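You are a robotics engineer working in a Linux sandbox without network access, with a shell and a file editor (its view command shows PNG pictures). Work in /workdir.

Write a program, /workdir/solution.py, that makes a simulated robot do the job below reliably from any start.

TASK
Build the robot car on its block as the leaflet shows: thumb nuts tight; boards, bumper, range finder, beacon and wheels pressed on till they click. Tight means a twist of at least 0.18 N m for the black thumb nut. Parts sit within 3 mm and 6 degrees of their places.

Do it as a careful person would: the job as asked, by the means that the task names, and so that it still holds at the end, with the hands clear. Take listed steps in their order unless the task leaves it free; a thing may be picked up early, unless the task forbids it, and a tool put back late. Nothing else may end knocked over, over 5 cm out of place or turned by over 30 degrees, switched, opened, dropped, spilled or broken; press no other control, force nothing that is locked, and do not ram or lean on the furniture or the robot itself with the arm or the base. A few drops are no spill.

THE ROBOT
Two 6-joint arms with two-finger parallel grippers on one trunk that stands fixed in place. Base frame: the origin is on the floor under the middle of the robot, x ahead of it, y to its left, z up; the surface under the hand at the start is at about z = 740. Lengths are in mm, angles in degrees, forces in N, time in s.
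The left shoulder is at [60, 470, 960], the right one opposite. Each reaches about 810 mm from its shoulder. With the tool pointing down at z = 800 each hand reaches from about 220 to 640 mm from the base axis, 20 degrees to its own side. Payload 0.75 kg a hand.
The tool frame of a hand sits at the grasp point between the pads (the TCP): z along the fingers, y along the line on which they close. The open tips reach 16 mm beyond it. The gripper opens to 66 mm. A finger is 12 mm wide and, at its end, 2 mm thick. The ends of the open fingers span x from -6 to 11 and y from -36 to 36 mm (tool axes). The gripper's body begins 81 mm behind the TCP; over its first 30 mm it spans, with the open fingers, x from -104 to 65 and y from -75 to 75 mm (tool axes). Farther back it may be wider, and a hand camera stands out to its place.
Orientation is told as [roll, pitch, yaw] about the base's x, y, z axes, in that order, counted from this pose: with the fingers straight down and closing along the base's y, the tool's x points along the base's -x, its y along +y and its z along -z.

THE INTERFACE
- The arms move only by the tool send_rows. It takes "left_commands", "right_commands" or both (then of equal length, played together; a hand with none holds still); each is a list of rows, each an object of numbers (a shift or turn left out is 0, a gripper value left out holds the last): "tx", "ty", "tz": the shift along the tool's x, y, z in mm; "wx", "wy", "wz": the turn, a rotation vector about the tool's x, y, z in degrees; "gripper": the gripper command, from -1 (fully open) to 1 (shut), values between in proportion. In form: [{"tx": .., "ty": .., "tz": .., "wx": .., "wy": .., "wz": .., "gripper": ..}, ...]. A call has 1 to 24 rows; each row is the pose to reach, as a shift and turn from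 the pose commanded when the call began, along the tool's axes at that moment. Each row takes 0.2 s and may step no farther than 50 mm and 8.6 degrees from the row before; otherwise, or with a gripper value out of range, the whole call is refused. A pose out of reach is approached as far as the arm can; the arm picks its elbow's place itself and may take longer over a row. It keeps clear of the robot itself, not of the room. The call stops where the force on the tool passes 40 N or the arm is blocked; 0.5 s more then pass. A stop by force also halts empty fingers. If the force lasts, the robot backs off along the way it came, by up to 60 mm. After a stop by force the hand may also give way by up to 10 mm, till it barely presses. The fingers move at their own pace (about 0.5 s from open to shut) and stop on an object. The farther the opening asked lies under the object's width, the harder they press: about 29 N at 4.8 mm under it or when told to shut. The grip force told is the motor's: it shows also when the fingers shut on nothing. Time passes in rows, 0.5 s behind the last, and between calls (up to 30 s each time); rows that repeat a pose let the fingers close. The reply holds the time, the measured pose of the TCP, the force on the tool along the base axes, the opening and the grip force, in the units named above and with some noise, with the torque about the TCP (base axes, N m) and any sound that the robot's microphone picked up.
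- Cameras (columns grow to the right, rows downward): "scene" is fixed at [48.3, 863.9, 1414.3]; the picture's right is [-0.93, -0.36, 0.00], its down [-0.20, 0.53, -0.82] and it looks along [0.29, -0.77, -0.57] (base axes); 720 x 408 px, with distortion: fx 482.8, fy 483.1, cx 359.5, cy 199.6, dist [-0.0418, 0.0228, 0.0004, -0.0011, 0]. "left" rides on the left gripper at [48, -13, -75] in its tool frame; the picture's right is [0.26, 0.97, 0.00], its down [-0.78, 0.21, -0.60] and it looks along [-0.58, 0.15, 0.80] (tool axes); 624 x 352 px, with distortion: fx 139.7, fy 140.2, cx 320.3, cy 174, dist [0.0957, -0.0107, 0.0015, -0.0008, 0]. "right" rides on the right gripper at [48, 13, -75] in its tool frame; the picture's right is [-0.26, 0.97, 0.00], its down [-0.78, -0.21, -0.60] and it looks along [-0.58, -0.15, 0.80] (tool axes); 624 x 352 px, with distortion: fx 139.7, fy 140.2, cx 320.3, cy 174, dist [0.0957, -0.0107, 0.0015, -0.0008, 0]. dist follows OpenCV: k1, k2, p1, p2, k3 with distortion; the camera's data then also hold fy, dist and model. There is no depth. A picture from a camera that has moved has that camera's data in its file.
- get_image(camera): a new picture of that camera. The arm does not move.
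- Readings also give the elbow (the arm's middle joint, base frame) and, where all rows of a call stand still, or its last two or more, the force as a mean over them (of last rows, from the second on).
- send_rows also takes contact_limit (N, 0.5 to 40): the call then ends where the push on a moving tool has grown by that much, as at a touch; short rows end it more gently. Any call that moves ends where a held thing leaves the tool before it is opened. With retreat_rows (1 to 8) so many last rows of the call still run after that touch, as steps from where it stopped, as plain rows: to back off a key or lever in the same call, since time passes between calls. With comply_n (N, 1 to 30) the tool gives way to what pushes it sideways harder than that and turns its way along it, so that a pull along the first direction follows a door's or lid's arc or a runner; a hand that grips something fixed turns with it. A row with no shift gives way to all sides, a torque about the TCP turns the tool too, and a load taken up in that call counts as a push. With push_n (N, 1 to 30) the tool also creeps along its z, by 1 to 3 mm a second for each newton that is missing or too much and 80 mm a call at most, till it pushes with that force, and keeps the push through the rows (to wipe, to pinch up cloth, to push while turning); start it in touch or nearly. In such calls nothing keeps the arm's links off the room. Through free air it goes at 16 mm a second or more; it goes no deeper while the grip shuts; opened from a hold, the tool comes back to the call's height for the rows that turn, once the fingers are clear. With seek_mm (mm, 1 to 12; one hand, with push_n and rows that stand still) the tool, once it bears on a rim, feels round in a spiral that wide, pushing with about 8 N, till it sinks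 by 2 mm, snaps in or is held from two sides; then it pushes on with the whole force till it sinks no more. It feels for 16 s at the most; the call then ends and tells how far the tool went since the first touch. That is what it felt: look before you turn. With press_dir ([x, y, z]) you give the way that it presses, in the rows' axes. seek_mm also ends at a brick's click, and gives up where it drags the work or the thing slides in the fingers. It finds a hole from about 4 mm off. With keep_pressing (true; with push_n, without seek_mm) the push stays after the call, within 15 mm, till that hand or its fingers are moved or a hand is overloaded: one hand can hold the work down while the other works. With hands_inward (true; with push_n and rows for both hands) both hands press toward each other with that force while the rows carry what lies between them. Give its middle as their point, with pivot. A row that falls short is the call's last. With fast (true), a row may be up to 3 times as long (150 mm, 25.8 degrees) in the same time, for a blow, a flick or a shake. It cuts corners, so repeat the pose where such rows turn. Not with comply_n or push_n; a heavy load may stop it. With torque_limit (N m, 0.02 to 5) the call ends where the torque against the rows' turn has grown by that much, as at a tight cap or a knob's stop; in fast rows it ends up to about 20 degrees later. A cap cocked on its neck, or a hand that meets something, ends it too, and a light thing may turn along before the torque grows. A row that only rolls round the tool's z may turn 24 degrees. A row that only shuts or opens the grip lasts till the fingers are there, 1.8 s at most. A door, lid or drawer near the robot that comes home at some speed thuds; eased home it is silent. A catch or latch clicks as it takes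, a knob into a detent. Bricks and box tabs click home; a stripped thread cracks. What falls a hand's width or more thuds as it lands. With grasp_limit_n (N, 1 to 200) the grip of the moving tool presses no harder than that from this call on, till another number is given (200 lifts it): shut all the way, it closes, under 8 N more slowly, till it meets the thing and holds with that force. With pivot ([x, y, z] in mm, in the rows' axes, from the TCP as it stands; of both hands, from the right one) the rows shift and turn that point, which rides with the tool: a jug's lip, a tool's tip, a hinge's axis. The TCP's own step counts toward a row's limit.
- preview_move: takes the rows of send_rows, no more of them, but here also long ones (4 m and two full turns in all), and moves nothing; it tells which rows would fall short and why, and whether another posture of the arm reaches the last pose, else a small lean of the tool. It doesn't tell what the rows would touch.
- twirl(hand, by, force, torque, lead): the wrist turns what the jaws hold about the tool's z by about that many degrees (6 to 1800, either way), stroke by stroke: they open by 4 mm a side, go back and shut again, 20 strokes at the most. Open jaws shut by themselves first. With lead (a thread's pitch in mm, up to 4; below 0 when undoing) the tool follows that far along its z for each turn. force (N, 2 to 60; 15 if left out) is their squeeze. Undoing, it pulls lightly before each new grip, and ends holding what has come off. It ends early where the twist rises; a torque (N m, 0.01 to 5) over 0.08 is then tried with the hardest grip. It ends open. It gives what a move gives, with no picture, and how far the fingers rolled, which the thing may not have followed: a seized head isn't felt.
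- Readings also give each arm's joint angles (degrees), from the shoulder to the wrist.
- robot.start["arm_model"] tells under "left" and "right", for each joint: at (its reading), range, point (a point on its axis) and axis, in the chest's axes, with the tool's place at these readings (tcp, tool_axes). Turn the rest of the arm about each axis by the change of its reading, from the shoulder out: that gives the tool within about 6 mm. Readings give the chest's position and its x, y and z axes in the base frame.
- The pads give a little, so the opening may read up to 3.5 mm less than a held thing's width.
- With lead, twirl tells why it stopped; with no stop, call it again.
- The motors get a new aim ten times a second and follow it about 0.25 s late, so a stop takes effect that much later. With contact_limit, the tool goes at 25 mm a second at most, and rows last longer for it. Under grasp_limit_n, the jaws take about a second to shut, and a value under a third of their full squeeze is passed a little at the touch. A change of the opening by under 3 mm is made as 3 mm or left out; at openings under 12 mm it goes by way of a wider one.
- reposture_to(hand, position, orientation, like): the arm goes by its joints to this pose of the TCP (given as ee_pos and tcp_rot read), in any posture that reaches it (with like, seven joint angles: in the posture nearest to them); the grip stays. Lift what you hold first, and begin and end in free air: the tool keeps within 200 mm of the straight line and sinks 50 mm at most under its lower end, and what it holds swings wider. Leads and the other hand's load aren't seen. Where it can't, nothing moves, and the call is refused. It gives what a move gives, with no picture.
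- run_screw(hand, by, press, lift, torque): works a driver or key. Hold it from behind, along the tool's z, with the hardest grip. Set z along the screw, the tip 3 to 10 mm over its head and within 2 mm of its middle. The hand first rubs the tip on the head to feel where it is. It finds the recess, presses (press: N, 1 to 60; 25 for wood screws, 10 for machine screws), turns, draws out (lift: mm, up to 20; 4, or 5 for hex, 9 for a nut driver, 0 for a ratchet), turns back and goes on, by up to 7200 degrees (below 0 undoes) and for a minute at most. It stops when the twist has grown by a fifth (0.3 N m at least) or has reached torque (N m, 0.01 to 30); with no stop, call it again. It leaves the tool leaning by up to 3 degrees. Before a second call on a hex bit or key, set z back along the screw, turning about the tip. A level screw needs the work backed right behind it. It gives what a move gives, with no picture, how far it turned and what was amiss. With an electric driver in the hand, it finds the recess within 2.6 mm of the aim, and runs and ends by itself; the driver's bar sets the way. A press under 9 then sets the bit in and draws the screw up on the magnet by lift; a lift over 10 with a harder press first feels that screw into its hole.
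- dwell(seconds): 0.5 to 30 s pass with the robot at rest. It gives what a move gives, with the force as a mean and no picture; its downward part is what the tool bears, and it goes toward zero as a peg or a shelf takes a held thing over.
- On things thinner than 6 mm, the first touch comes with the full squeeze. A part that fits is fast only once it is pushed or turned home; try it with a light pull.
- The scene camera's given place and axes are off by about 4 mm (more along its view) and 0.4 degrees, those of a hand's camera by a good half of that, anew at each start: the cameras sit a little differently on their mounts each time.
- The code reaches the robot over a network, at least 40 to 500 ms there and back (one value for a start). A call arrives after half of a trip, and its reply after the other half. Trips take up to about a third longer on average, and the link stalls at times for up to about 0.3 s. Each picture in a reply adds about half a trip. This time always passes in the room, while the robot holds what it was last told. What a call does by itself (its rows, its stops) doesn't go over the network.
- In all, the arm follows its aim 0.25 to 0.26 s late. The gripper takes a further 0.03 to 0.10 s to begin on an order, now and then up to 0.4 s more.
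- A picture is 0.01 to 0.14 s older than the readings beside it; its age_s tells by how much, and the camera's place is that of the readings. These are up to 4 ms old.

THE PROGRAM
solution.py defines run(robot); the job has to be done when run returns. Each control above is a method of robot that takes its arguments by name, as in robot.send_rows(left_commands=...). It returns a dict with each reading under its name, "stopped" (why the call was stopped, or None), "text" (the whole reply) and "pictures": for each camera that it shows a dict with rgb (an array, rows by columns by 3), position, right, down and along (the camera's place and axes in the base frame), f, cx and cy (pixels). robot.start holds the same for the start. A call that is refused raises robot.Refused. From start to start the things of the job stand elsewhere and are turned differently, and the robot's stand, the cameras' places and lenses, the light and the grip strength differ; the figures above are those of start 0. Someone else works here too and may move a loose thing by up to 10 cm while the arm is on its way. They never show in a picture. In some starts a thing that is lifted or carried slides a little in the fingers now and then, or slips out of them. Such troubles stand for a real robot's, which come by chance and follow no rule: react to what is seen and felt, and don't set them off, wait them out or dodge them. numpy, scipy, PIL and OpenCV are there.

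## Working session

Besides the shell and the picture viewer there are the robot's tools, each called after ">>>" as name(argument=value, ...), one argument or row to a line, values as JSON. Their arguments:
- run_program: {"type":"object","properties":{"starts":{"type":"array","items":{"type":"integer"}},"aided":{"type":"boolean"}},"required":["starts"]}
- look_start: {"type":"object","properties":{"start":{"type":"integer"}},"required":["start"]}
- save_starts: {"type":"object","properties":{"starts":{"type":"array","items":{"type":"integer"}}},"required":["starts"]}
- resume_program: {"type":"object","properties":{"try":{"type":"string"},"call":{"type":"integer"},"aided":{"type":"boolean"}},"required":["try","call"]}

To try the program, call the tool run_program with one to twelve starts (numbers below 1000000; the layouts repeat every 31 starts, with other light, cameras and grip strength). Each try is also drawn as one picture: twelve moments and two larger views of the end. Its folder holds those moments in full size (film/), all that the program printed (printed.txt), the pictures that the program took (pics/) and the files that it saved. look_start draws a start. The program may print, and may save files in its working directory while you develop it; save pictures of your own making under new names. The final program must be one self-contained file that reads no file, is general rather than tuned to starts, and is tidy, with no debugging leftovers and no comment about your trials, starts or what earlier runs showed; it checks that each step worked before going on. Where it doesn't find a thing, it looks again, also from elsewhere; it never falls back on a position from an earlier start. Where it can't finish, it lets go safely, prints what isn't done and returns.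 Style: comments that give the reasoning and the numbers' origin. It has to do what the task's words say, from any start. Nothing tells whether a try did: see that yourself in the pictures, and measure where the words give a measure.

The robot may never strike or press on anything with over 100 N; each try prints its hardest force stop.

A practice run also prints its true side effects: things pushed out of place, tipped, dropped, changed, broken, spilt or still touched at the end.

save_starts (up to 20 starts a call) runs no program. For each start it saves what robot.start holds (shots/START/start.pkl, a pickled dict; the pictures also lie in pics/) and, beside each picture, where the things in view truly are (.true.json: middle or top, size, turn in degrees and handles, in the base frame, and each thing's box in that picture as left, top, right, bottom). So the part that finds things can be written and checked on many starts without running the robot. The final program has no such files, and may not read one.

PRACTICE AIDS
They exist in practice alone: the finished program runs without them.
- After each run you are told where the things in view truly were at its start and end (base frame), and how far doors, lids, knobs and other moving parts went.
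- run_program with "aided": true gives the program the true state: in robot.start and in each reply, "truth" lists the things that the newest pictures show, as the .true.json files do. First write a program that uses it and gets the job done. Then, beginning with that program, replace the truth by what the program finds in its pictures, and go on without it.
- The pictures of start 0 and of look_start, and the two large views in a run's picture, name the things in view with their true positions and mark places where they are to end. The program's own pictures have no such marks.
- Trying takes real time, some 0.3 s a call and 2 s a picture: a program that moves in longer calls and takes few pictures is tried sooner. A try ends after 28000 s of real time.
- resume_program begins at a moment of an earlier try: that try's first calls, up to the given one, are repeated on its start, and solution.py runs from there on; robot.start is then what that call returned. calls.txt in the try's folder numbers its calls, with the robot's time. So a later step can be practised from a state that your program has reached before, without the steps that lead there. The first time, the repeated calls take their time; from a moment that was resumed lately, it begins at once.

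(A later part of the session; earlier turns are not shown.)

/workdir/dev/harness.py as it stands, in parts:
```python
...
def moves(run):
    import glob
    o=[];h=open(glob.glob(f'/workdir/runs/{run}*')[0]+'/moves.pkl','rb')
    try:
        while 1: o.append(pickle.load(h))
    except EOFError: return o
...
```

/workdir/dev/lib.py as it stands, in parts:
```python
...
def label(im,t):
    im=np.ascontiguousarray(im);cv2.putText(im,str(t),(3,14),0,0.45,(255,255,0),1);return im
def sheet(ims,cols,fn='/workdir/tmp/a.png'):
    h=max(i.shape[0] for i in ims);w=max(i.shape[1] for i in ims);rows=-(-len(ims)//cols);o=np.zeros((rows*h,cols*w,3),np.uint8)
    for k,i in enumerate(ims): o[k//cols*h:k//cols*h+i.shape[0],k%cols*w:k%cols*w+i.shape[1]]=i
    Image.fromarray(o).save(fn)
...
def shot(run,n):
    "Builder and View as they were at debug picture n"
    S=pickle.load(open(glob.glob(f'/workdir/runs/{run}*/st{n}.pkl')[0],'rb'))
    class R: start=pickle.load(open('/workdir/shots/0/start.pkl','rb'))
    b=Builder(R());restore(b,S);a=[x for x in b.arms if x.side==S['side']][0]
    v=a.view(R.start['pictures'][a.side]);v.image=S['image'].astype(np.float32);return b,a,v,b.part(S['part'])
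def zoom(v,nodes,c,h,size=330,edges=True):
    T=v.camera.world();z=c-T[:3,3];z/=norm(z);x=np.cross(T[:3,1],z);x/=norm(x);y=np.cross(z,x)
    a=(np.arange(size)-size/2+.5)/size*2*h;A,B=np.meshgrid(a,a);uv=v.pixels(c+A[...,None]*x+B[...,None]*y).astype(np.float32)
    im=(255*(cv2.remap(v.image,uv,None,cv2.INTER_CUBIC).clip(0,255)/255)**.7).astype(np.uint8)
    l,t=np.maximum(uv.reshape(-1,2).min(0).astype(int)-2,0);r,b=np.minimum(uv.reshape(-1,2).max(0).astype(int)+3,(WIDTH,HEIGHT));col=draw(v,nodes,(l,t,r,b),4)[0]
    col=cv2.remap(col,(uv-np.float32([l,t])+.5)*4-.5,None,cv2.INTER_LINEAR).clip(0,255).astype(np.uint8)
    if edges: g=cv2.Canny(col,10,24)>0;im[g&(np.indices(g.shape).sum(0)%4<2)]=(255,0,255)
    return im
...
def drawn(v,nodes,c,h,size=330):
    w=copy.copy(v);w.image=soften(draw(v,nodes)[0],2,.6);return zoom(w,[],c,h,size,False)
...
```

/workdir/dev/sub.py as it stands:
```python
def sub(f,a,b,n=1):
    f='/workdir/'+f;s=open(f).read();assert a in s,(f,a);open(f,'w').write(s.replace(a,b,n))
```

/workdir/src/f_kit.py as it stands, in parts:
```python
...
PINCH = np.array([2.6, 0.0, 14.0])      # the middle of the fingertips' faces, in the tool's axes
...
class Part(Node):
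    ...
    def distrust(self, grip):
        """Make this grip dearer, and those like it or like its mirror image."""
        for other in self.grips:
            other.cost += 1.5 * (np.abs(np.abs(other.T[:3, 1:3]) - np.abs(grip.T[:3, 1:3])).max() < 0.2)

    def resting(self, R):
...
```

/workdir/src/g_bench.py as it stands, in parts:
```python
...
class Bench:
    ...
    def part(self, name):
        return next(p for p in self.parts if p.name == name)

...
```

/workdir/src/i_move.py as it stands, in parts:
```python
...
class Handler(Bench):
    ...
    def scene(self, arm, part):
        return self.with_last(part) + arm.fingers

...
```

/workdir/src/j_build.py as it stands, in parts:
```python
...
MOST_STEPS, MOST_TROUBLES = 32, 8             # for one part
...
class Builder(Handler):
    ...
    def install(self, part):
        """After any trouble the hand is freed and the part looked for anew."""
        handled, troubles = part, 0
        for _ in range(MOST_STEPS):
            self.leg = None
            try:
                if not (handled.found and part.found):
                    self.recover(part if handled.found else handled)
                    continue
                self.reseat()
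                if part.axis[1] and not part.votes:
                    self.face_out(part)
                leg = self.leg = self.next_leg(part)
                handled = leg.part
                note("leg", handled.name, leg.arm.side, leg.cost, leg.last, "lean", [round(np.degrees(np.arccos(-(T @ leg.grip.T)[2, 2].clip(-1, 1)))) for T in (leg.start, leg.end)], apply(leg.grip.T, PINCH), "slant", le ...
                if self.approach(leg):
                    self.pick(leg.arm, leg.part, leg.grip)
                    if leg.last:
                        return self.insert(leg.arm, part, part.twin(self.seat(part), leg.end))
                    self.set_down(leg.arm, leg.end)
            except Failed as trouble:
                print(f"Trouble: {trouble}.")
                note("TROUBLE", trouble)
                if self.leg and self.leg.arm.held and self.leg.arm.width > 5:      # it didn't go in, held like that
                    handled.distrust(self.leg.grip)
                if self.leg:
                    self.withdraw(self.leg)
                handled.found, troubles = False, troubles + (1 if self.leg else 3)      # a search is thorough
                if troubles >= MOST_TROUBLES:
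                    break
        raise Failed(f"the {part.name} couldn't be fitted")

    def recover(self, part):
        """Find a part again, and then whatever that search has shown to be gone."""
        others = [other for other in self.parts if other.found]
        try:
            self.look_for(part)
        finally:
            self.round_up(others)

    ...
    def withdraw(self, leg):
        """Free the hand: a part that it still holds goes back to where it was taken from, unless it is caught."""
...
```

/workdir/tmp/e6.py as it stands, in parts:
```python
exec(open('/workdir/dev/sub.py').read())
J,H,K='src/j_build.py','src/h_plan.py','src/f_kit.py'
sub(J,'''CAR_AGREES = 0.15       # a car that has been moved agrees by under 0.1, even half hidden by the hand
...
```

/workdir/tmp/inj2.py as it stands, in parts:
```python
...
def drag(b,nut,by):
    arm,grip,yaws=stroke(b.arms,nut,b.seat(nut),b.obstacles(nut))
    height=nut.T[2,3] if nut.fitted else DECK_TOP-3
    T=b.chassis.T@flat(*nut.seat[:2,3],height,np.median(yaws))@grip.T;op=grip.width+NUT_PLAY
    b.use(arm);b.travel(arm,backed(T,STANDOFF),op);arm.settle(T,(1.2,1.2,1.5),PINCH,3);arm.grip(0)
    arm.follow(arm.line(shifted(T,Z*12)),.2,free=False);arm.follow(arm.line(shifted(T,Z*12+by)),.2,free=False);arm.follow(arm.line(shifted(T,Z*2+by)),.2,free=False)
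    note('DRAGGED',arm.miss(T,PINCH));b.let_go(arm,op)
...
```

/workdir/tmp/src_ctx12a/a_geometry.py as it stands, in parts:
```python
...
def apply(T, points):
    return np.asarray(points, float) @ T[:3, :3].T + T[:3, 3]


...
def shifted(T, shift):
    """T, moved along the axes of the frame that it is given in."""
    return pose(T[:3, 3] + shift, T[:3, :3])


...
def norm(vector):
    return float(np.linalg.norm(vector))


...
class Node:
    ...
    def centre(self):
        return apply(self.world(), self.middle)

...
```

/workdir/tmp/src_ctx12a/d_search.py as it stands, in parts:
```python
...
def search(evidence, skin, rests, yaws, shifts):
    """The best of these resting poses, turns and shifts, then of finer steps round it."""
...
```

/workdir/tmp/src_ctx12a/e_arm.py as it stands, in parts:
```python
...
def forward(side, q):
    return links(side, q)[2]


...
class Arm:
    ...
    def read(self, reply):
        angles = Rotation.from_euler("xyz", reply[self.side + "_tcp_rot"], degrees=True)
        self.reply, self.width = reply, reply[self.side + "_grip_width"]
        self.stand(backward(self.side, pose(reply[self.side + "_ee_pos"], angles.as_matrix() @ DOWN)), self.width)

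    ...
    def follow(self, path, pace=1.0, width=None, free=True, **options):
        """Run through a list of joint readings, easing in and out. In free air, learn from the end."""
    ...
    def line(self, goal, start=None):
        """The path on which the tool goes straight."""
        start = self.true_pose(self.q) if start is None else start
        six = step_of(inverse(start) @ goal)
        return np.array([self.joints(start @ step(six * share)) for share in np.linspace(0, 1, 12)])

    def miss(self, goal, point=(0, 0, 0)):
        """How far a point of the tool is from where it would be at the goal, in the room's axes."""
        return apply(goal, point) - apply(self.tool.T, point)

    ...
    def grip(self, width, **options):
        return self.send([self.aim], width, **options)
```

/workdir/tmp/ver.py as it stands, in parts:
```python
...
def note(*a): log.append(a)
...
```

```bash
cd /workdir; for s in 37 38 99; do echo == $s; grep -E "TROUBLE|DRAGGED|chassis\?|^leading|^twists|^review|short by|SLID|^lies" runs/064_start$s/notes.txt | cut -c1-150; grep "^car " runs/064_start$s/notes.txt | cut -c5- | sort -n | head -5 | tr '\n' ' '; done; echo == 53;  grep -vE "^examine|^find" runs/064_start53/notes.txt | sed -n '/checkpoint.*bumper/,$p' | cut -c1-150 | head -36
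```

```text
== 37
TROUBLE the right motor isn't where it was
chassis? [0.46 0.46 0.46] [ 0.02 -0.18  0.05  0.34  0.11  0.06] 
lies right motor True 1.17 [ 617. -135.  751.] [ 0. -0.  1.] 0.14
chassis? [0.59 0.6  0.59] [ 0.34 -0.09  0.3  -0.38 -0.19 -0.11] 
lies bumper True 1.28 [232.  32. 750.] [0. 0. 1.] -0.03
short by [ 1.27 -0.42  2.74]
short by [-1.34 -1.68 -3.03]
SLID short spacer 0.06 [0.52 0.37] [-3.08  0.03 -1.37  0.03 -0.64 -0.01] 14.90
short by [2.01 0.56 2.82]
twists [0.14 0.18 0.24 0.21 0.23 0.18 0.23 0.21 0.35 0.22 0.22]
DRAGGED [ 1.76 -6.56 -4.29]
twists [0.13 0.11 0.27 0.19 0.18 0.34 0.33]
TROUBLE the left wheel doesn't show where it should be in the jaws
chassis? [0.48 0.48 0.48] [-0.15 -0.01 -0.18  0.08  0.15 -0.11] 
lies left wheel True 1.04 [640. 131. 758.] [ 0.13  0.99 -0.03] 1.73
short by [ 1.37 -3.06  8.18]
SLID left wheel 0.10 [0.36 0.15] [-1.35  0.09 -2.4   0.29 11.93 -0.64] 62.60
TROUBLE the left wheel doesn't show where it should be in the jaws
SLID left wheel 0.15 [0.51 0.31] [ -4.06   0.06   8.36  -0.04 -11.71  -0.02] 55.70
chassis? [0.46 0.46 0.46] [-0.15 -0.18 -0.19 -0.1   0.2  -0.19] 
lies left wheel True 1.01 [647. 134. 758.] [-0.07  0.99  0.11] 1.77
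short by [ 3.37 -2.19 10.27]
TROUBLE the left wheel is caught
SLID left wheel 0.16 [0.41 0.31] [-0.59  0.43 -1.38  0.1  13.85 -0.48] 61.90
chassis? [0.46 0.46 0.46] [-0.19 -0.24 -0.23 -0.14  0.24 -0.14] 
lies left wheel True 1.02 [648. 133. 758.] [-0.07  0.99  0.1 ] 2.10
short by [ 2.28 -1.73  9.11]
SLID left wheel 0.17 [0.54 0.21] [-0.51  0.19 -2.11  0.21 12.89 -0.7 ] 61.90
SLID left wheel 0.11 [0.69 0.29] [-0.1   0.06 -0.33 -0.24 20.63  1.1 ] 61.40
review {'bumper': np.float64(0.53), 'deck': np.float64(0.61), 'front nut': np.float64(0.52), 'rear nut': np.float64(0.69), 'controller board': np.floa
0.36 0.36 0.37 0.40 0.42 == 38
short by [1.63 2.19 3.71]
short by [-0.35  1.69  5.01]
SLID motor clamp 0.19 [0.33 0.25] [ 0.52 -0.02  2.83 -0.05  6.71 -0.04] 21.10
DRAGGED [-0.06 10.08 -2.41]
twists [0.28 0.29 0.39]
twists [0.19 0.19 0.29 0.29 0.24 0.18 0.19 0.24 0.2  0.24]
short by [-2.09  2.99  0.7 ]
TROUBLE the left wheel fell out of the jaws
chassis? [0.52 0.52 0.52] [-0.18 -0.26 -0.14 -0.37  0.24  0.03] 
lies left wheel True 1.18 [551. 176. 753.] [ 0. -1.  0.] -0.29
review {'bumper': np.float64(0.64), 'deck': np.float64(0.6), 'front nut': np.float64(0.52), 'rear nut': np.float64(0.65), 'controller board': np.float
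0.33 0.33 0.37 0.37 0.38 == 99
short by [-0.25  2.26  3.97]
short by [ 0.81 -1.03  2.83]
chassis? [0.58 0.57 0.58] [-0.17  0.04  0.32 -0.32 -0.2  -0.04] 
lies bumper True 1.33 [236.  32. 750.] [0. 0. 1.] -0.11
twists [0.17 0.2  0.26 0.21 0.27 0.35 0.36]
twists [0.15 0.17 0.22 0.48 0.39 0.19 0.21 0.18 0.18 0.2  0.25 0.2 ]
SLID right wheel 0.03 [0.23 0.05] [-10.22   1.33  11.66  -5.72 -17.42   0.71] 28.10
TROUBLE the right wheel fell out of the jaws
chassis? [0.4 0.4 0.4] [-0.04 -0.02 -0.   -0.09  0.04 -0.13] 
lies right wheel True 0.85 [ 703. -162.  774.] [-0.  0.  1.] 1.35
short by [0.94 1.16 2.74]
review {'bumper': np.float64(0.55), 'deck': np.float64(0.6), 'front nut': np.float64(0.55), 'rear nut': np.float64(0.8), 'controller board': np.float6
0.34 0.35 0.36 0.36 0.37 == 53
== checkpoint 153 bumper
leg driver board left 5.82 True lean [18, 18] [0.  0.  5.5] slant 0 
there? driver board 0.42 else 0.13 0.31 88.56
  #156 see 0.44/268 block 0.00 tool [0.1 0.0 -0.4 0.0 0.0 0.0] part [0.1 -0.1 -0.2 -0.0 0.0 -0.1]
  #158 see 0.43/350 block 0.00 tool [0.2 0.0 -0.5 0.0 0.0 0.0] part [-0.0 0.1 -0.3 0.0 0.0 0.1]
gripping driver board [-0.06  0.34 -0.32]
width 42.00 43.00
  #162 see 0.44/396 block 0.00 tool [0.0 0.0 0.0 0.0 0.0 0.0] part [-0.3 -0.2 -1.2 0.3 0.3 0.1]
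travel left 0.00 20.00 -0.70 [429. 429. 777.] [464.  -6. 822.]
TROUBLE the driver board fell out of the jaws
chassis? [0.41 0.43 0.41] [ 0.   -0.39 -0.21 -0.79  0.13 -0.25] 
lies driver board True 0.79 [535. 430. 758.] [ 0.11  0.91 -0.39] -1.10
leg driver board left 20.92 False lean [6, 6] [0. 0. 4.] slant 0 
there? driver board 0.50 else 0.50 0.05 0.16
  #185 see 0.47/128 block 0.00 tool [-0.0 -0.0 0.0 -0.0 0.0 0.0] part [-0.0 -0.0 -0.0 0.0 0.1 -0.0]
  #187 see 0.49/153 block 0.00 tool [-0.0 0.0 -0.0 -0.0 0.0 0.0] part [-0.3 -0.0 -0.2 -0.0 0.0 -0.0]
gripping driver board [-0.17  0.38 -0.81]
width 42.00 43.00
  #191 see 0.49/164 block 0.00 tool [0.0 0.0 0.0 0.0 0.0 0.0] part [0.6 0.1 0.3 -0.2 -0.1 -0.1]
SLID driver board 0.09 [0.37 0.1 ] [ 3.81  0.01  7.28 -0.14 12.6   0.28] 41.80
  #193 see 0.34/82 bumpe 0.46 tool [0.5 0.3 2.3 0.1 0.1 0.1] part [-0.0 -0.0 -0.1 0.2 -0.1 0.2]
  #198 see 0.48/107 bumpe 0.53 tool [-0.1 -0.7 0.6 0.0 0.0 0.0] part [1.3 1.9 4.8 0.0 0.2 -0.1]
leg driver board left 17.37 False lean [31, 43] [0. 0. 4.] slant 0 
there? driver board 0.10 else 0.11 1.59 3.80
TROUBLE the driver board isn't where it was
chassis? [0.56 0.56 0.55] [-0.08  0.02  0.14 -0.01  0.12 -0.06] 
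lies driver board True 1.02 [303. -13. 759.] [ 0.14  0.92 -0.37] -0.51
leg driver board left 17.46 False lean [33, 43] [0. 0. 4.] slant 0 
there? driver board 0.09 else 0.09 2.73 6.35
TROUBLE the driver board isn't where it was
chassis? [0.56 0.56 0.56] [ 0.01 -0.03  0.05 -0.11  0.05 -0.07] 
lies driver board True 1.01 [303. -13. 759.] [ 0.14  0.92 -0.37] -0.47
leg driver board left 17.46 False lean [33, 43] [0. 0. 4.] slant 0 
there? driver board 0.10 else 0.11 2.53 4.94
  #250 see 0.09/97 bumpe 0.47 tool [0.6 -0.0 0.9 0.0 0.0 0.0] part [0.0 0.4 1.1 -0.2 -1.5 0.6]
  #252 see 0.05/107 bumpe 0.35 tool [0.9 0.5 0.3 0.0 0.0 0.0] part [-0.6 0.0 -0.1 0.0 0.3 -0.1]
```

```bash
cd /workdir && grep -vE "^examine|^find" runs/064_start53/notes.txt | sed -n '/#250 see/,$p' | cut -c1-130 | head -12; cat > tmp/t.py <<'E'
exec(open('/workdir/dev/lib.py').read())
ims=[]
for n in (185,193,198,250,252):
    b,a,v,p=shot('064_start53',n)
    ims+=[label(zoom(v,b.scene(a,p),p.centre(),45,260,False),n),drawn(v,b.scene(a,p),p.centre(),45,260)]
sheet(ims[::2]+ims[1::2],5)
E
python tmp/t.py; grep -A14 "^def driver_model" src/b_models.py
```

```text
  #250 see 0.09/97 bumpe 0.47 tool [0.6 -0.0 0.9 0.0 0.0 0.0] part [0.0 0.4 1.1 -0.2 -1.5 0.6]
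  #252 see 0.05/107 bumpe 0.35 tool [0.9 0.5 0.3 0.0 0.0 0.0] part [-0.6 0.0 -0.1 0.0 0.3 -0.1]
TROUBLE the driver board isn't where it was
chassis? [0.56 0.56 0.56] [ 0.02  0.01  0.08 -0.03  0.08 -0.04] 
lies driver board True 1.01 [303. -12. 759.] [ 0.11  0.91 -0.39] 0.23
leg driver board left 17.38 False lean [31, 43] [0. 0. 4.] slant 0 
there? driver board 0.08 else 0.09 4.41 4.16
TROUBLE the driver board isn't where it was
chassis? [0.56 0.56 0.55] [ 0.04  0.    0.   -0.02  0.05 -0.02] 
lies driver board True 1.02 [303. -13. 759.] [ 0.14  0.92 -0.37] -0.56
leg driver board left 17.45 False lean [33, 43] [0. 0. 4.] slant 0 
there? driver board 0.10 else 0.11 1.60 5.29
def driver_model():
    half, top, high, blue, sink, caps = P(21.6), P(5.9), P(15.7), (62, 98, 165), P(11), P(14.7)
    sides, inner, outer, ring, radius = (P(1.6), P(12.1)), P(13.1), P(20.3), P(18.5), P(4.1)
    tips, spine, peak, paint = P(-21.2), P(-10.9), P(29.5), (top, top + 0.05)
    fins = [((tips, spine), (y - 0.55, y + 0.55)) for y in np.linspace(-sink, sink, 6)]
    fins.append(((spine, P(-7.3)), (-sink, sink)))
    diodes, near, far = (P(-13.9), P(1)), P(14.9), P(18.7)
    return ([box((-half, half), (-half, half), (0, top - 1.5), (200, 190, 175)),
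             box((-half, half), (-half, half), (top - 1.5, top), (140, 44, 44)),
             box((P(14), P(20.7)), (P(-14.5), P(1.4)), (top, high), blue)]
            + [box(xs, ys, zs, colour) for xs, ys in fins
               for zs, colour in (((top, peak - 0.05), (50, 42, 42)), ((peak - 0.05, peak), (105, 100, 95)))]
            + [rod(centre, radius, zs, colour, sides=10) for centre in ((P(3.5), P(-6.2)), (P(9.4), P(6.6)))
               for zs, colour in (((top, caps - 0.05), (85, 50, 50)), ((caps - 0.05, caps), (205, 203, 195)))]
            + [box(sides, (s * inner, s * outer), (top, high), blue) for s in SIDES]
```

View /workdir/tmp/a.png

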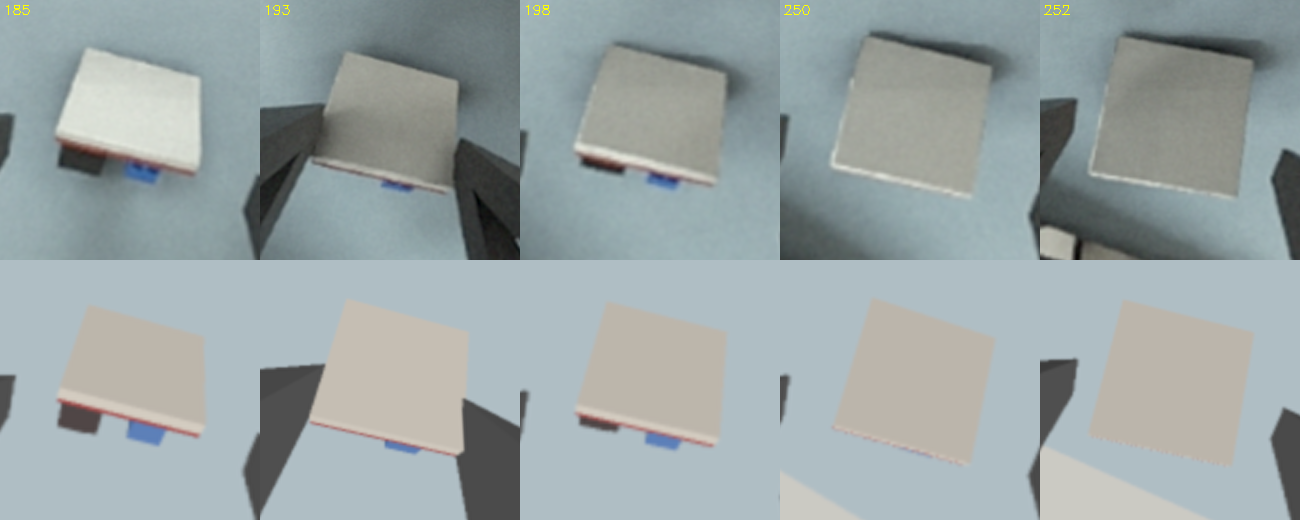

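```bash
cd /workdir && cat > tmp/t.py <<'E'
exec(open('/workdir/dev/lib.py').read())
for run in ('064_start37','064_start38'):
    L=open(f'runs/{run}/notes.txt').read().split('DRAGGED')[1];n=int(re.search(r'#(\d+)',L)[1])
    for m in moves(run):
        if n-(12 if '37' in run else 14)<m['n']<n-2: print(m['n'],m['side'],forward(m['side'],m['q'])[:3,3].round(1),forward(m['side'],m['aims'][-1])[:3,3].round(1),m['F'])
    print()
E
python tmp/t.py
```

```text
557 left [488.5  53.9 850.5] [491.8  49.9 860.9] [-9.9, 10.3, 2.2]
558 left [488.3  53.4 850.7] [488.8  47.8 875.5] [12.1, -11.3, -4.6]
559 left [487.3  53.1 851.2] [488.6  47.8 876. ] [13.4, -11.9, -4.6]
560 left [486.8  52.8 851.3] [488.6  47.8 876. ] [7.1, -6.3, -0.8]
561 left [485.8  54.5 854. ] [489.9  46.8 892.1] [4.9, -4.1, -16.0]
562 left [483.3  60.  857.5] [490.2  62.3 887.5] [19.2, -19.6, -9.5]
563 left [485.3  59.7 856.1] [488.8  64.1 859.7] [6.5, -7.3, 1.0]
564 left [485.4  59.7 856.1] [487.8  56.  872.9] [2.5, -2.6, -5.1]
565 left [484.2  58.6 856.1] [487.8  56.  872.9] [1.5, -4.0, 1.8]

175 right [438.2 -37.2 894. ] [438.6 -34.1 903.7] [-13.9, -16.6, -1.9]
176 right [436.4 -37.5 852.1] [436.7 -34.4 856. ] [1.4, 1.0, 4.3]
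177 right [437.1 -37.4 848.4] [439.1 -33.1 857.4] [-12.6, -14.4, -0.7]
178 right [436.9 -37.1 848.5] [439.1 -33.1 857.4] [-12.0, -15.3, -0.1]
179 right [435.5 -38.2 855.4] [440.5 -31.6 888.8] [6.0, 6.3, -10.9]
180 right [438.9 -48.7 856.5] [445.6 -47.1 885.1] [15.8, 20.5, -5.6]
181 right [437.5 -47.4 851.5] [443.9 -49.  856.6] [0.3, 2.6, 7.2]
182 right [437.  -47.5 852.2] [440.2 -43.6 867.6] [-9.1, -11.4, -3.0]
183 right [437.8 -46.7 852.1] [440.2 -43.6 867.6] [10.0, 11.0, 1.2]
184 right [437.4 -46.1 896.6] [440.7 -43.4 924.1] [2.3, 3.1, -6.1]
```

```bash
cd /workdir && cat > tmp/e7.py <<'E'
exec(open('/workdir/dev/sub.py').read())
J,H,K='src/j_build.py','src/h_plan.py','src/f_kit.py'
sub(K,'''        """Make this grip dearer, and those like it or like its mirror image."""
        for other in self.grips:
            other.cost += 1.5 * (np.abs(np.abs(other.T[:3, 1:3]) - np.abs(grip.T[:3, 1:3])).max() < 0.2)
''','''        """Make the grips like this one dearer, and by half as much their mirror images, which only see it otherwise."""
        for other, alike in itertools.product(self.grips, (np.positive, np.abs)):
            other.cost += 1.5 * (np.abs(alike(other.T[:3, 1:3]) - alike(grip.T[:3, 1:3])).max() < 0.2)
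''')
sub(J,'''        handled, troubles = part, 0
        for _ in range(MOST_STEPS):
            self.leg = None
            try:
                if not (handled.found and part.found):
                    self.recover(part if handled.found else handled)
                    continue
''','''        handled, troubles, failed = part, 0, None
        for _ in range(MOST_STEPS):
            self.leg = None
            try:
                if not (handled.found and part.found):
                    self.recover(part if handled.found else handled)
                    if failed and norm(failed.part.centre() - apply(failed.start, failed.part.middle)) < 8:
                        failed.part.distrust(failed.grip)      # it lies as before, so the same would happen again
                    failed = None
                    continue
''')
sub(J,'''                if self.leg and self.leg.arm.held and self.leg.arm.width > 5:      # it didn't go in, held like that
                    handled.distrust(self.leg.grip)
                if self.leg:
                    self.withdraw(self.leg)
''','''                if failed := self.leg:
                    self.withdraw(failed)
''')
sub('tmp/inj2.py','''arm.follow(arm.line(shifted(T,Z*12)),.2,free=False);arm.follow(arm.line(shifted(T,Z*12+by)),.2,free=False);arm.follow(arm.line(shifted(T,Z*2+by)),.2,free=False)''',
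'''arm.follow(arm.line(shifted(T,Z*20)),.2,free=False);arm.follow(arm.line(shifted(T,Z*22+by*1.8)),.2,free=False);note('UP',arm.miss(T,PINCH));arm.follow(arm.line(shifted(T,Z*2+by*1.5)),.2,free=False)''')
E
python tmp/e7.py; cat tmp/inj2.py tmp/full.py > tmp/inj2f.py; python dev/build.py tmp/inj2f.py
```

```text
2774 lines
```

>>> run_program(
  starts=[37,38,53,39],
)

```text
start 37: the program ran to its end; ended at 1503 s after 673 calls; force stops 0; side effects: none; picture: runs/065_start37/film.png
truly, at the start (base frame, mm): drive motor middle [662.0, 201.0, 751.0], turned -172.0 degrees; drive motor middle [607.0, -60.0, 751.0], turned -3.0 degrees; motor clamp middle [504.0, 213.0, 749.0], turned -55.0 degrees; cell pack middle [517.0, 329.0, 755.0], turned 46.0 degrees; short spacer middle [515.0, -46.0, 746.0], turned -110.0 degrees; long spacer middle [378.0, 178.0, 760.0], turned 81.0 degrees; car deck middle [512.0, -326.0, 771.0], turned -90.0 degrees; purple battery middle [571.0, 187.0, 763.0], turned -92.0 degrees; kit wheel middle [615.0, 270.0, 773.0], turned 101.0 degrees; kit wheel middle [703.0, -163.0, 773.0], turned 93.0 degrees; driver board middle [570.0, 401.0, 755.0], turned 93.0 degrees; bumper middle [653.0, 139.0, 750.0], turned 6.0 degrees; black thumb nut middle [416.0, -60.0, 747.0], turned 28.0 degrees; black thumb nut middle [427.0, 258.0, 747.0], turned -111.0 degrees; kit breadboard middle [353.0, 82.0, 745.0], turned -45.0 degrees; controller board middle [509.0, -150.0, 750.0], turned -152.0 degrees
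truly, at the end (base frame, mm): drive motor middle [620.0, 95.0, 799.0], turned -91.0 degrees; drive motor middle [619.0, 5.0, 795.0], turned 89.0 degrees; motor clamp middle [637.0, 49.0, 811.0], turned -91.0 degrees; cell pack middle [568.0, 50.0, 801.0], turned -91.0 degrees; car deck middle [562.0, 49.0, 836.0], turned -91.0 degrees; purple battery middle [571.0, 187.0, 763.0], turned -92.0 degrees; kit wheel middle [615.0, 270.0, 773.0], turned 101.0 degrees; kit wheel middle [703.0, -163.0, 773.0], turned 93.0 degrees; driver board middle [521.0, 51.0, 801.0], turned -90.0 degrees; bumper middle [458.0, 52.0, 796.0], turned -92.0 degrees; black thumb nut middle [487.0, 50.0, 837.0], turned -18.0 degrees; black thumb nut middle [641.0, -85.0, 747.0], turned 46.0 degrees; kit breadboard middle [353.0, 82.0, 745.0], turned -45.0 degrees; controller board middle [509.0, -150.0, 750.0], turned -152.0 degrees; range finder middle [341.0, -133.0, 749.0], turned 109.0 degrees; beacon middle [523.0, -236.0, 749.0], turned 142.0 degrees
Trouble: the motor clamp isn't where it was.
Trouble: the bumper is caught.
Trouble: the bumper is caught.
The front nut took a twist of 0.37 N m.
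Trouble: the jaws missed the rear nut.
Trouble: the jaws missed the rear nut.
Trouble: the jaws missed the rear nut.
Trouble: the jaws missed the rear nut.
Stopped: the rear nut isn't tight.
Not done: rear nut, controller board, breadboard, battery, beacon, range finder, left wheel, right wheel.

start 38: the program ran to its end; ended at 2812 s after 1214 calls; force stops 1, the hardest at 40 N; side effects: none; picture: runs/065_start38/film.png
truly, at the start (base frame, mm): drive motor middle [588.0, 119.0, 751.0], turned -169.0 degrees; drive motor middle [609.0, -175.0, 751.0], turned 32.0 degrees; motor clamp middle [690.0, 235.0, 749.0], turned 11.0 degrees; cell pack middle [509.0, 96.0, 755.0], turned -87.0 degrees; short spacer middle [376.0, 242.0, 746.0], turned -87.0 degrees; long spacer middle [460.0, 66.0, 760.0], turned 176.0 degrees; car deck middle [614.0, -431.0, 771.0], turned -100.0 degrees; purple battery middle [340.0, 210.0, 763.0], turned -68.0 degrees; kit wheel middle [522.0, 177.0, 773.0], turned 89.0 degrees; kit wheel middle [588.0, -266.0, 773.0], turned 95.0 degrees; driver board middle [492.0, 289.0, 755.0], turned -127.0 degrees; bumper middle [296.0, -79.0, 750.0], turned 24.0 degrees; black thumb nut middle [352.0, -265.0, 747.0], turned -109.0 degrees; black thumb nut middle [390.0, -151.0, 747.0], turned 59.0 degrees; kit breadboard middle [333.0, 54.0, 745.0], turned -5.0 degrees; controller board middle [476.0, -245.0, 750.0], turned -116.0 degrees
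truly, at the end (base frame, mm): drive motor middle [570.0, -4.0, 795.0], turned 21.0 degrees; drive motor middle [569.0, -94.0, 795.0], turned 163.0 degrees; motor clamp middle [586.0, -49.0, 809.0], turned -90.0 degrees; cell pack middle [516.0, -50.0, 799.0], turned -90.0 degrees; car deck middle [512.0, -49.0, 834.0], turned -90.0 degrees; purple battery middle [613.0, -49.0, 850.0], turned 90.0 degrees; kit wheel middle [591.0, 20.0, 795.0], turned 0.0 degrees; kit wheel middle [591.0, -119.0, 795.0], turned 0.0 degrees; bumper middle [408.0, -50.0, 794.0], turned -89.0 degrees; black thumb nut middle [437.0, -49.0, 835.0], turned -13.0 degrees; black thumb nut middle [587.0, -49.0, 834.0], turned -167.0 degrees; kit breadboard middle [476.0, -49.0, 832.0], turned -90.0 degrees; controller board middle [539.0, -50.0, 837.0], turned -90.0 degrees; range finder middle [408.0, -49.0, 842.0], turned -90.0 degrees; beacon middle [437.0, -79.0, 844.0], turned 172.0 degrees; car chassis middle [512.0, -49.0, 802.0], turned -90.0 degrees
Trouble: the bumper doesn't click.
The front nut took a twist of 0.42 N m.
The rear nut took a twist of 0.33 N m.
Trouble: the range finder fell out of the jaws.
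Trouble: the range finder doesn't show where it should be in the jaws.
Trouble: the range finder doesn't show where it should be in the jaws.
Trouble: the left wheel fell out of the jaws.
Trouble: the left wheel is caught.
The car is built.

start 53: the program ran to its end; ended at 1298 s after 463 calls; force stops 0; side effects: none; picture: runs/065_start53/film.png
truly, at the start (base frame, mm): drive motor middle [530.0, 115.0, 751.0], turned 179.0 degrees; drive motor middle [563.0, -133.0, 751.0], turned 12.0 degrees; motor clamp middle [357.0, 139.0, 749.0], turned -8.0 degrees; cell pack middle [406.0, 318.0, 755.0], turned 121.0 degrees; short spacer middle [664.0, 228.0, 746.0], turned 141.0 degrees; long spacer middle [678.0, 294.0, 760.0], turned -2.0 degrees; car deck middle [589.0, -403.0, 771.0], turned -98.0 degrees; purple battery middle [447.0, 125.0, 763.0], turned -39.0 degrees; kit wheel middle [539.0, 211.0, 773.0], turned 51.0 degrees; kit wheel middle [621.0, -197.0, 773.0], turned 84.0 degrees; driver board middle [428.0, 437.0, 755.0], turned 45.0 degrees; bumper middle [288.0, -14.0, 750.0], turned -141.0 degrees; black thumb nut middle [416.0, -311.0, 747.0], turned 159.0 degrees; black thumb nut middle [655.0, -66.0, 747.0], turned 67.0 degrees; kit breadboard middle [461.0, -159.0, 745.0], turned -97.0 degrees; controller board middle [492.0, -261.0, 750.0], turned 171.0 degrees
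truly, at the end (base frame, mm): drive motor middle [569.0, 45.0, 795.0], turned 174.0 degrees; drive motor middle [569.0, -44.0, 795.0], turned 4.0 degrees; motor clamp middle [586.0, 1.0, 810.0], turned 91.0 degrees; cell pack middle [516.0, 0.0, 799.0], turned -90.0 degrees; short spacer middle [617.0, 5.0, 790.0], turned -51.0 degrees; long spacer middle [436.0, 0.0, 804.0], turned -13.0 degrees; car deck middle [589.0, -403.0, 771.0], turned -98.0 degrees; purple battery middle [447.0, 125.0, 763.0], turned -39.0 degrees; kit wheel middle [539.0, 211.0, 773.0], turned 51.0 degrees; kit wheel middle [621.0, -197.0, 773.0], turned 84.0 degrees; driver board middle [470.0, 1.0, 799.0], turned -89.0 degrees; bumper middle [407.0, 1.0, 794.0], turned -91.0 degrees; black thumb nut middle [416.0, -311.0, 747.0], turned 159.0 degrees; black thumb nut middle [655.0, -66.0, 747.0], turned 67.0 degrees; kit breadboard middle [461.0, -159.0, 745.0], turned -97.0 degrees; controller board middle [492.0, -261.0, 750.0], turned 171.0 degrees
Trouble: the jaws didn't get the short spacer.
Trouble: the short spacer fell out of the jaws.
Trouble: the short spacer isn't where it was.
Trouble: the short spacer isn't where it was.
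Trouble: no hand has the reach and the room for the short spacer.
Trouble: the short spacer can't be found.
Stopped: the short spacer couldn't be fitted.
Not done: short spacer, deck, front nut, rear nut, controller board, breadboard, battery, beacon, range finder, left wheel, right wheel.

start 39: the program ran to its end; ended at 2023 s after 855 calls; force stops 0; side effects: none; picture: runs/065_start39/film.png
truly, at the start (base frame, mm): drive motor middle [587.0, 201.0, 751.0], turned -177.0 degrees; drive motor middle [577.0, -52.0, 751.0], turned 6.0 degrees; motor clamp middle [555.0, 364.0, 749.0], turned 150.0 degrees; cell pack middle [455.0, 183.0, 755.0], turned -64.0 degrees; short spacer middle [596.0, 153.0, 746.0], turned -108.0 degrees; long spacer middle [401.0, 351.0, 760.0], turned 169.0 degrees; car deck middle [420.0, -343.0, 771.0], turned -75.0 degrees; purple battery middle [241.0, 323.0, 763.0], turned 93.0 degrees; kit wheel middle [559.0, 288.0, 773.0], turned 109.0 degrees; kit wheel middle [578.0, -202.0, 773.0], turned 102.0 degrees; driver board middle [378.0, 209.0, 755.0], turned -62.0 degrees; bumper middle [448.0, 282.0, 750.0], turned -9.0 degrees; black thumb nut middle [514.0, 172.0, 747.0], turned -66.0 degrees; black thumb nut middle [239.0, 16.0, 747.0], turned 141.0 degrees; kit breadboard middle [470.0, -72.0, 745.0], turned -89.0 degrees; controller board middle [403.0, -175.0, 750.0], turned -109.0 degrees
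truly, at the end (base frame, mm): drive motor middle [569.0, 94.0, 795.0], turned 19.0 degrees; drive motor middle [568.0, 4.0, 795.0], turned 165.0 degrees; motor clamp middle [586.0, 50.0, 809.0], turned 90.0 degrees; cell pack middle [516.0, 49.0, 799.0], turned 90.0 degrees; car deck middle [511.0, 50.0, 834.0], turned -90.0 degrees; purple battery middle [612.0, 50.0, 850.0], turned -90.0 degrees; kit wheel middle [590.0, 119.0, 795.0], turned 180.0 degrees; kit wheel middle [590.0, -20.0, 795.0], turned 0.0 degrees; driver board middle [470.0, 50.0, 799.0], turned -90.0 degrees; bumper middle [407.0, 50.0, 794.0], turned -91.0 degrees; black thumb nut middle [586.0, 49.0, 834.0], turned -136.0 degrees; black thumb nut middle [436.0, 50.0, 835.0], turned -167.0 degrees; kit breadboard middle [475.0, 50.0, 832.0], turned -90.0 degrees; controller board middle [538.0, 49.0, 837.0], turned -90.0 degrees; range finder middle [407.0, 50.0, 842.0], turned -90.0 degrees; beacon middle [436.0, 20.0, 844.0], turned 167.0 degrees
The front nut took a twist of 0.41 N m.
The rear nut took a twist of 0.25 N m.
Trouble: the controller board fell out of the jaws.
The car is built.
```

```bash
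cd /workdir; for s in 37 38; do echo == $s; grep -E "TROUBLE|DRAGGED|^UP|chassis\?|^leading|^twists|short by|SLID|^lies|^stroke|^room" runs/065_start$s/notes.txt | cut -c1-130; grep "^car " runs/065_start$s/notes.txt | cut -c5- | sort -n | head -5 | tr '\n' ' '; done; echo == 53;  grep -vE "^examine|^find" runs/065_start53/notes.txt | sed -n '/^DROP/,$p' | cut -c1-130 | head -36
```

```text
== 37
short by [ 1.63 -0.74  2.47]
TROUBLE the motor clamp isn't where it was
chassis? [0.5 0.5 0.5] [ 0.12  0.   -0.16 -0.07 -0.08  0.28] 
lies motor clamp True 1.30 [484. 302. 749.] [-0.  0.  1.] 0.31
short by [5.36 9.29 1.53]
TROUBLE the bumper is caught
short by [ 2.46  5.6  -1.08]
chassis? [0.45 0.45 0.45] [ 0.   -0.08 -0.14  0.03 -0.11  0.15] 
lies bumper True 1.32 [665. 119. 749.] [-1.  0. -0.] -0.21
short by [6.85 8.42 3.92]
TROUBLE the bumper is caught
chassis? [0.42 0.41 0.42] [-0.03 -0.1  -0.15  0.03 -0.1   0.21] 
lies bumper True 1.19 [662. 117. 754.] [-0.99 -0.08 -0.09] 0.89
stroke left 30.00 -324 -484 5.91
twists [0.19 0.37 0.18 0.38 0.31]
UP [  2.77 -21.36 -13.97]
DRAGGED [  2.64 -13.33  -6.89]
chassis? [0.03 0.66 0.66] [-2.31 12.83  2.91 -0.01  0.06 -0.69] OUT
leading 24.70 [ 0.52 -1.35 -0.64]
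leading 24.70 [ 0.52 -1.15 -0.64]
leading 24.70 [ 0.43 -0.59 -0.65]
chassis? [0.45 0.55 0.56] [-1.05  7.15  0.64  2.8   0.38  1.84] 
stroke left 48.00 -4 -36 5.99
TROUBLE the jaws missed the rear nut
chassis? [0.02 0.03 0.65] [-0.47 18.43  1.51  3.12 -0.14  1.34] OUT
leading 5.00 [-0.63 -1.88 -0.67]
leading 5.00 [-0.63 -1.15 -0.79]
leading 5.00 [-0.71 -0.02 -0.69]
chassis? [0.54 0.59 0.59] [ 0.36  4.74  1.24  2.6   0.05 -1.51] 
stroke left 48.00 -4 -36 5.99
TROUBLE the jaws missed the rear nut
chassis? [0.52 0.57 0.57] [ 0.37  1.44  0.93  2.92  0.17 -0.9 ] 
stroke left 48.00 -4 -36 5.99
TROUBLE the jaws missed the rear nut
chassis? [0.53 0.6  0.6 ] [ 0.16  1.43  0.72  2.75  0.27 -0.66] 
stroke left 48.00 -4 -36 5.99
TROUBLE the jaws missed the rear nut
chassis? [0.56 0.61 0.61] [ 0.18  1.5   0.83  2.64  0.17 -0.49] 
0.05 0.21 0.24 0.24 0.24 == 38
short by [ 0.33 -2.43  2.59]
short by [1.36 0.19 3.07]
short by [ 1.44 -0.49  2.89]
UP [ -4.72  21.67 -16.23]
DRAGGED [-0.77 14.4  -1.73]
SLID bumper 0.28 [0.45 0.32] [-1.89  0.04 -4.23  0.14 -9.92  0.42] 17.00
room 0.31 [ 48.08  39.82  79.85   8.25  48.35 -54.85]
room 0.31 [ 48.08  39.83  79.85   8.27  48.35 -54.88]
room 0.29 [ 48.16  39.82  79.75   7.9   48.51 -54.25]
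TROUBLE the bumper doesn't click
chassis? [0.57 0.57 0.57] [ 0.17  0.25 -0.16  0.27  0.08  0.46] 
lies bumper True 1.54 [294. -82. 750.] [-0.  0.  1.] 0.15
stroke right 0.00 -164 -464 5.99
twists [0.2  0.22 0.23 0.39 0.42 0.45]
stroke right 42.00 -328 -372 5.98
twists [0.11 0.13 0.12 0.2  0.28 0.23 0.33 0.24 0.34]
short by [-2.56  3.88  0.23]
SLID beacon 0.41 [0.39 0.61] [ 0.26  0.09  1.75 -4.65  2.29  4.06] 15.50
TROUBLE the range finder fell out of the jaws
chassis? [0.44 0.44 0.44] [-0.02 -0.13 -0.12 -0.23  0.02 -0.02] 
lies range finder True 0.88 [ 597. -146.  750.] [-1.  0.  0.] 0.35
short by [ 1.89 -0.7   2.59]
TROUBLE the range finder doesn't show where it should be in the jaws
chassis? [0.52 0.53 0.53] [-0.07 -0.33 -0.01 -0.48  0.05 -0.07] 
lies range finder True 1.02 [389. -53. 837.] [ 0.98  0.   -0.21] 85.32
TROUBLE the range finder doesn't show where it should be in the jaws
chassis? [0.51 0.52 0.52] [-0.   -0.1  -0.17 -0.25  0.1   0.11] 
lies range finder True 1.07 [390. -54. 837.] [ 0.98  0.   -0.2 ] 85.53
SLID left wheel 0.30 [0.6  0.33] [ 6.18  0.02  7.44 -0.47 19.66  1.45] 0.00
TROUBLE the left wheel fell out of the jaws
chassis? [0.44 0.44 0.44] [-0.04 -0.38 -0.3  -0.32  0.15 -0.04] 
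lies left wheel True 0.92 [588.  18. 795.] [0.41 0.01 0.91] 22.09
short by [ 1.99 -4.   16.2 ]
TROUBLE the left wheel is caught
chassis? [0.47 0.47 0.47] [-0.04 -0.61 -0.2  -0.6   0.14 -0.21] 
lies left wheel True 1.02 [598.  22. 773.] [ 0. -0.  1.] 0.59
0.30 0.35 0.39 0.40 0.41 == 53
DROP
TROUBLE the short spacer fell out of the jaws
chassis? [0.36 0.35 0.35] [ 0.01  0.05 -0.01  0.02 -0.2  -0.03] 
lies short spacer True 0.75 [617.  -0. 790.] [ 0. -0.  1.] 43.72
leg short spacer left 8.22 False lean [42, 42] [1.67 0.   9.36] slant 0 ROUGH
there? short spacer 0.00 else 0.00 86.12 0.00
TROUBLE the short spacer isn't where it was
chassis? [0.35 0.35 0.35] [ 0.01  0.03  0.05  0.09 -0.21 -0.05] 
lies short spacer True 0.75 [617.  -0. 790.] [0. 0. 1.] 43.68
leg short spacer right 11.79 False lean [42, 42] [0.  0.  7.5] slant 0 ROUGH
there? short spacer 0.00 else 0.36 50.90 0.00
TROUBLE the short spacer isn't where it was
chassis? [0.35 0.35 0.35] [-0.01  0.02  0.01  0.1  -0.16 -0.04] 
lies short spacer True 0.78 [619.   0. 790.] [ 0.24 -0.    0.97] 41.96
TROUBLE no hand has the reach and the room for the short spacer
chassis? [0.39 0.39 0.39] [-0.05  0.06 -0.02 -0.17  0.14  0.16] 
chassis? [0.38 0.38 0.38] [-0.14  0.05 -0.21 -0.29 -0.01  0.1 ] 
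TROUBLE the short spacer can't be found
FAILED the short spacer couldn't be fitted 
```

```bash
cd /workdir && grep -vE "^examine|^find" runs/065_start53/notes.txt | sed -n '/checkpoint.*long spacer/,/^DROP/p' | cut -c1-130 | head -24; echo; grep -vE "^examine|^find" runs/065_start37/notes.txt | sed -n '/checkpoint.*front nut/,/TROUBLE/p' | cut -c1-130 | head -30;  grep -B8 -A3 "TROUBLE the bumper is caught" runs/065_start37/notes.txt | head -12 | cut -c1-130
```

```text
== checkpoint 201 long spacer
leg short spacer left 7.31 True lean [42, 42] [0.  0.  7.5] slant 0 
there? short spacer 0.46 else 0.44 0.37 0.01
  #203 see 0.50/47 block 0.40 tool [-0.8 -0.1 -0.3 0.2 -0.1 -0.1] part [-0.8 0.3 -0.0 -0.0 -0.0 0.8]
  #205 see 0.49/51 block 0.43 tool [-0.3 -0.0 -0.2 0.0 -0.0 0.0] part [0.5 0.3 -0.1 -0.0 -0.0 -0.1]
gripping short spacer [ 0.36 -0.16  0.89]
width 0.00 15.60
TROUBLE the jaws didn't get the short spacer
chassis? [0.38 0.38 0.38] [-0.07  0.52  0.1  -0.51  0.17 -0.08] 
lies short spacer True 1.09 [689. 196. 746.] [0. 0. 1.] -0.18
leg short spacer left 7.55 True lean [36, 36] [0.  0.  7.5] slant 0 
there? short spacer 0.46 else 0.46 0.01 0.00
  #229 see 0.48/50 block 0.00 tool [-0.0 -0.0 -0.0 -0.0 0.0 0.0] part [-0.1 0.0 -0.0 0.0 0.0 0.0]
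  #231 see 0.48/56 block 0.00 tool [-0.2 -0.0 -0.1 0.0 -0.0 0.0] part [0.8 -0.1 -0.1 -0.0 0.0 -0.0]
gripping short spacer [ 0.23 -0.18  0.42]
width 13.80 15.60
SLID short spacer 0.42 [0.69 0.51] [-1.58  0.04  4.83  0.01  1.91 -0.03] 13.80
  #236 see 0.70/45 block 0.00 tool [0.0 0.0 0.0 0.0 0.0 0.0] part [-0.1 -0.0 -0.0 0.0 -0.2 0.0]
DROP

== checkpoint 533 front nut
leading 24.70 [ 0.52 -1.35 -0.64]
leading 24.70 [ 0.52 -1.15 -0.64]
leading 24.70 [ 0.43 -0.59 -0.65]
chassis? [0.45 0.55 0.56] [-1.05  7.15  0.64  2.8   0.38  1.84] 
leg rear nut left 6.37 True lean [42, 42] [ 0.  0. 10.] slant 0 
there? rear nut 0.72 else 0.72 0.02 0.00
  #553 see 0.72/60 block 0.00 tool [0.0 -0.0 -0.0 -0.0 0.0 -0.0] part [0.0 -0.0 -0.0 0.0 0.0 0.2]
  #555 see 0.62/69 block 0.00 tool [-0.0 0.0 0.0 -0.0 -0.0 -0.0] part [0.2 0.3 0.0 0.0 -0.0 0.1]
gripping rear nut [-0.18  0.16  0.37]
width 25.00 25.40
  #561 see 0.72/67 block 0.00 tool [0.0 0.0 0.0 0.0 0.0 0.0] part [-1.0 -0.3 -0.6 0.1 -0.6 -0.1]
  #565 see 0.45/59 deck 0.15 tool [0.3 0.1 0.1 0.0 0.0 -0.0] part [0.1 0.0 0.0 0.0 -0.1 -0.0]
  #567 see 0.41/52 deck 0.18 tool [0.0 0.1 0.1 0.0 0.0 -0.0] part [0.0 0.0 -0.0 0.0 -0.0 -0.0]
peck [0 0 0] [ 0.34 -2.79  9.61]
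peck [0 0 0] [ 2.06 -0.97 14.28]
peck [1.02 0.59 0.  ] [ 2.88 -1.01 13.25]
  #577 see 0.43/48 deck 0.17 tool [0.0 -0.0 -0.0 -0.0 -0.0 0.0] part [0.0 0.0 -0.0 0.0 0.0 0.0]
peck [-1.02 -0.59  0.  ] [-1.52 -2.28  9.64]
peck [0.   1.18 0.  ] [ 2.22  0.39 14.3 ]
peck [-0.   -1.18  0.  ] [ 0.06 -3.06  9.49]
lowered 9.41
  #589 see 0.05/53 deck 0.20 tool [0.1 0.2 0.7 0.0 0.1 -0.0] part [-0.1 -0.1 -0.0 0.0 -0.0 0.1]
car 0.21
placed rear nut 0.06 else 0.38 [ 1.26 -9.47 -0.71] 0.00
stroke left 48.00 -4 -36 5.99
car 0.24
32 None 5.99 0.00 [-0.05] [0.45 0.76 0.89]
TROUBLE the jaws missed the rear nut
== checkpoint 161 motor clamp
leg bumper left 29.13 False lean [30, 30] [-2. 28. 13.] slant 0 ROUGH
there? bumper 0.67 else 0.67 0.04 0.00
  #164 see 0.67/225 cell  0.61 tool [0.3 -0.7 -0.0 0.1 -0.0 0.1] part [0.3 -0.7 0.0 -0.0 -0.0 -0.0]
  #166 see 0.62/262 cell  0.59 tool [0.2 -0.2 -0.0 -0.0 -0.0 0.0] part [0.2 0.0 -0.0 -0.0 -0.0 -0.1]
gripping bumper [ 0.02 -0.59 -0.13]
width 17.30 34.75
short by [5.36 9.29 1.53]
TROUBLE the bumper is caught
short by [ 2.46  5.6  -1.08]
chassis? [0.45 0.45 0.45] [ 0.   -0.08 -0.14  0.03 -0.11  0.15] 
examine bumper 0.67 0.61 0.00 [665. 119. 749.] [-1.  0.  0.]
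```

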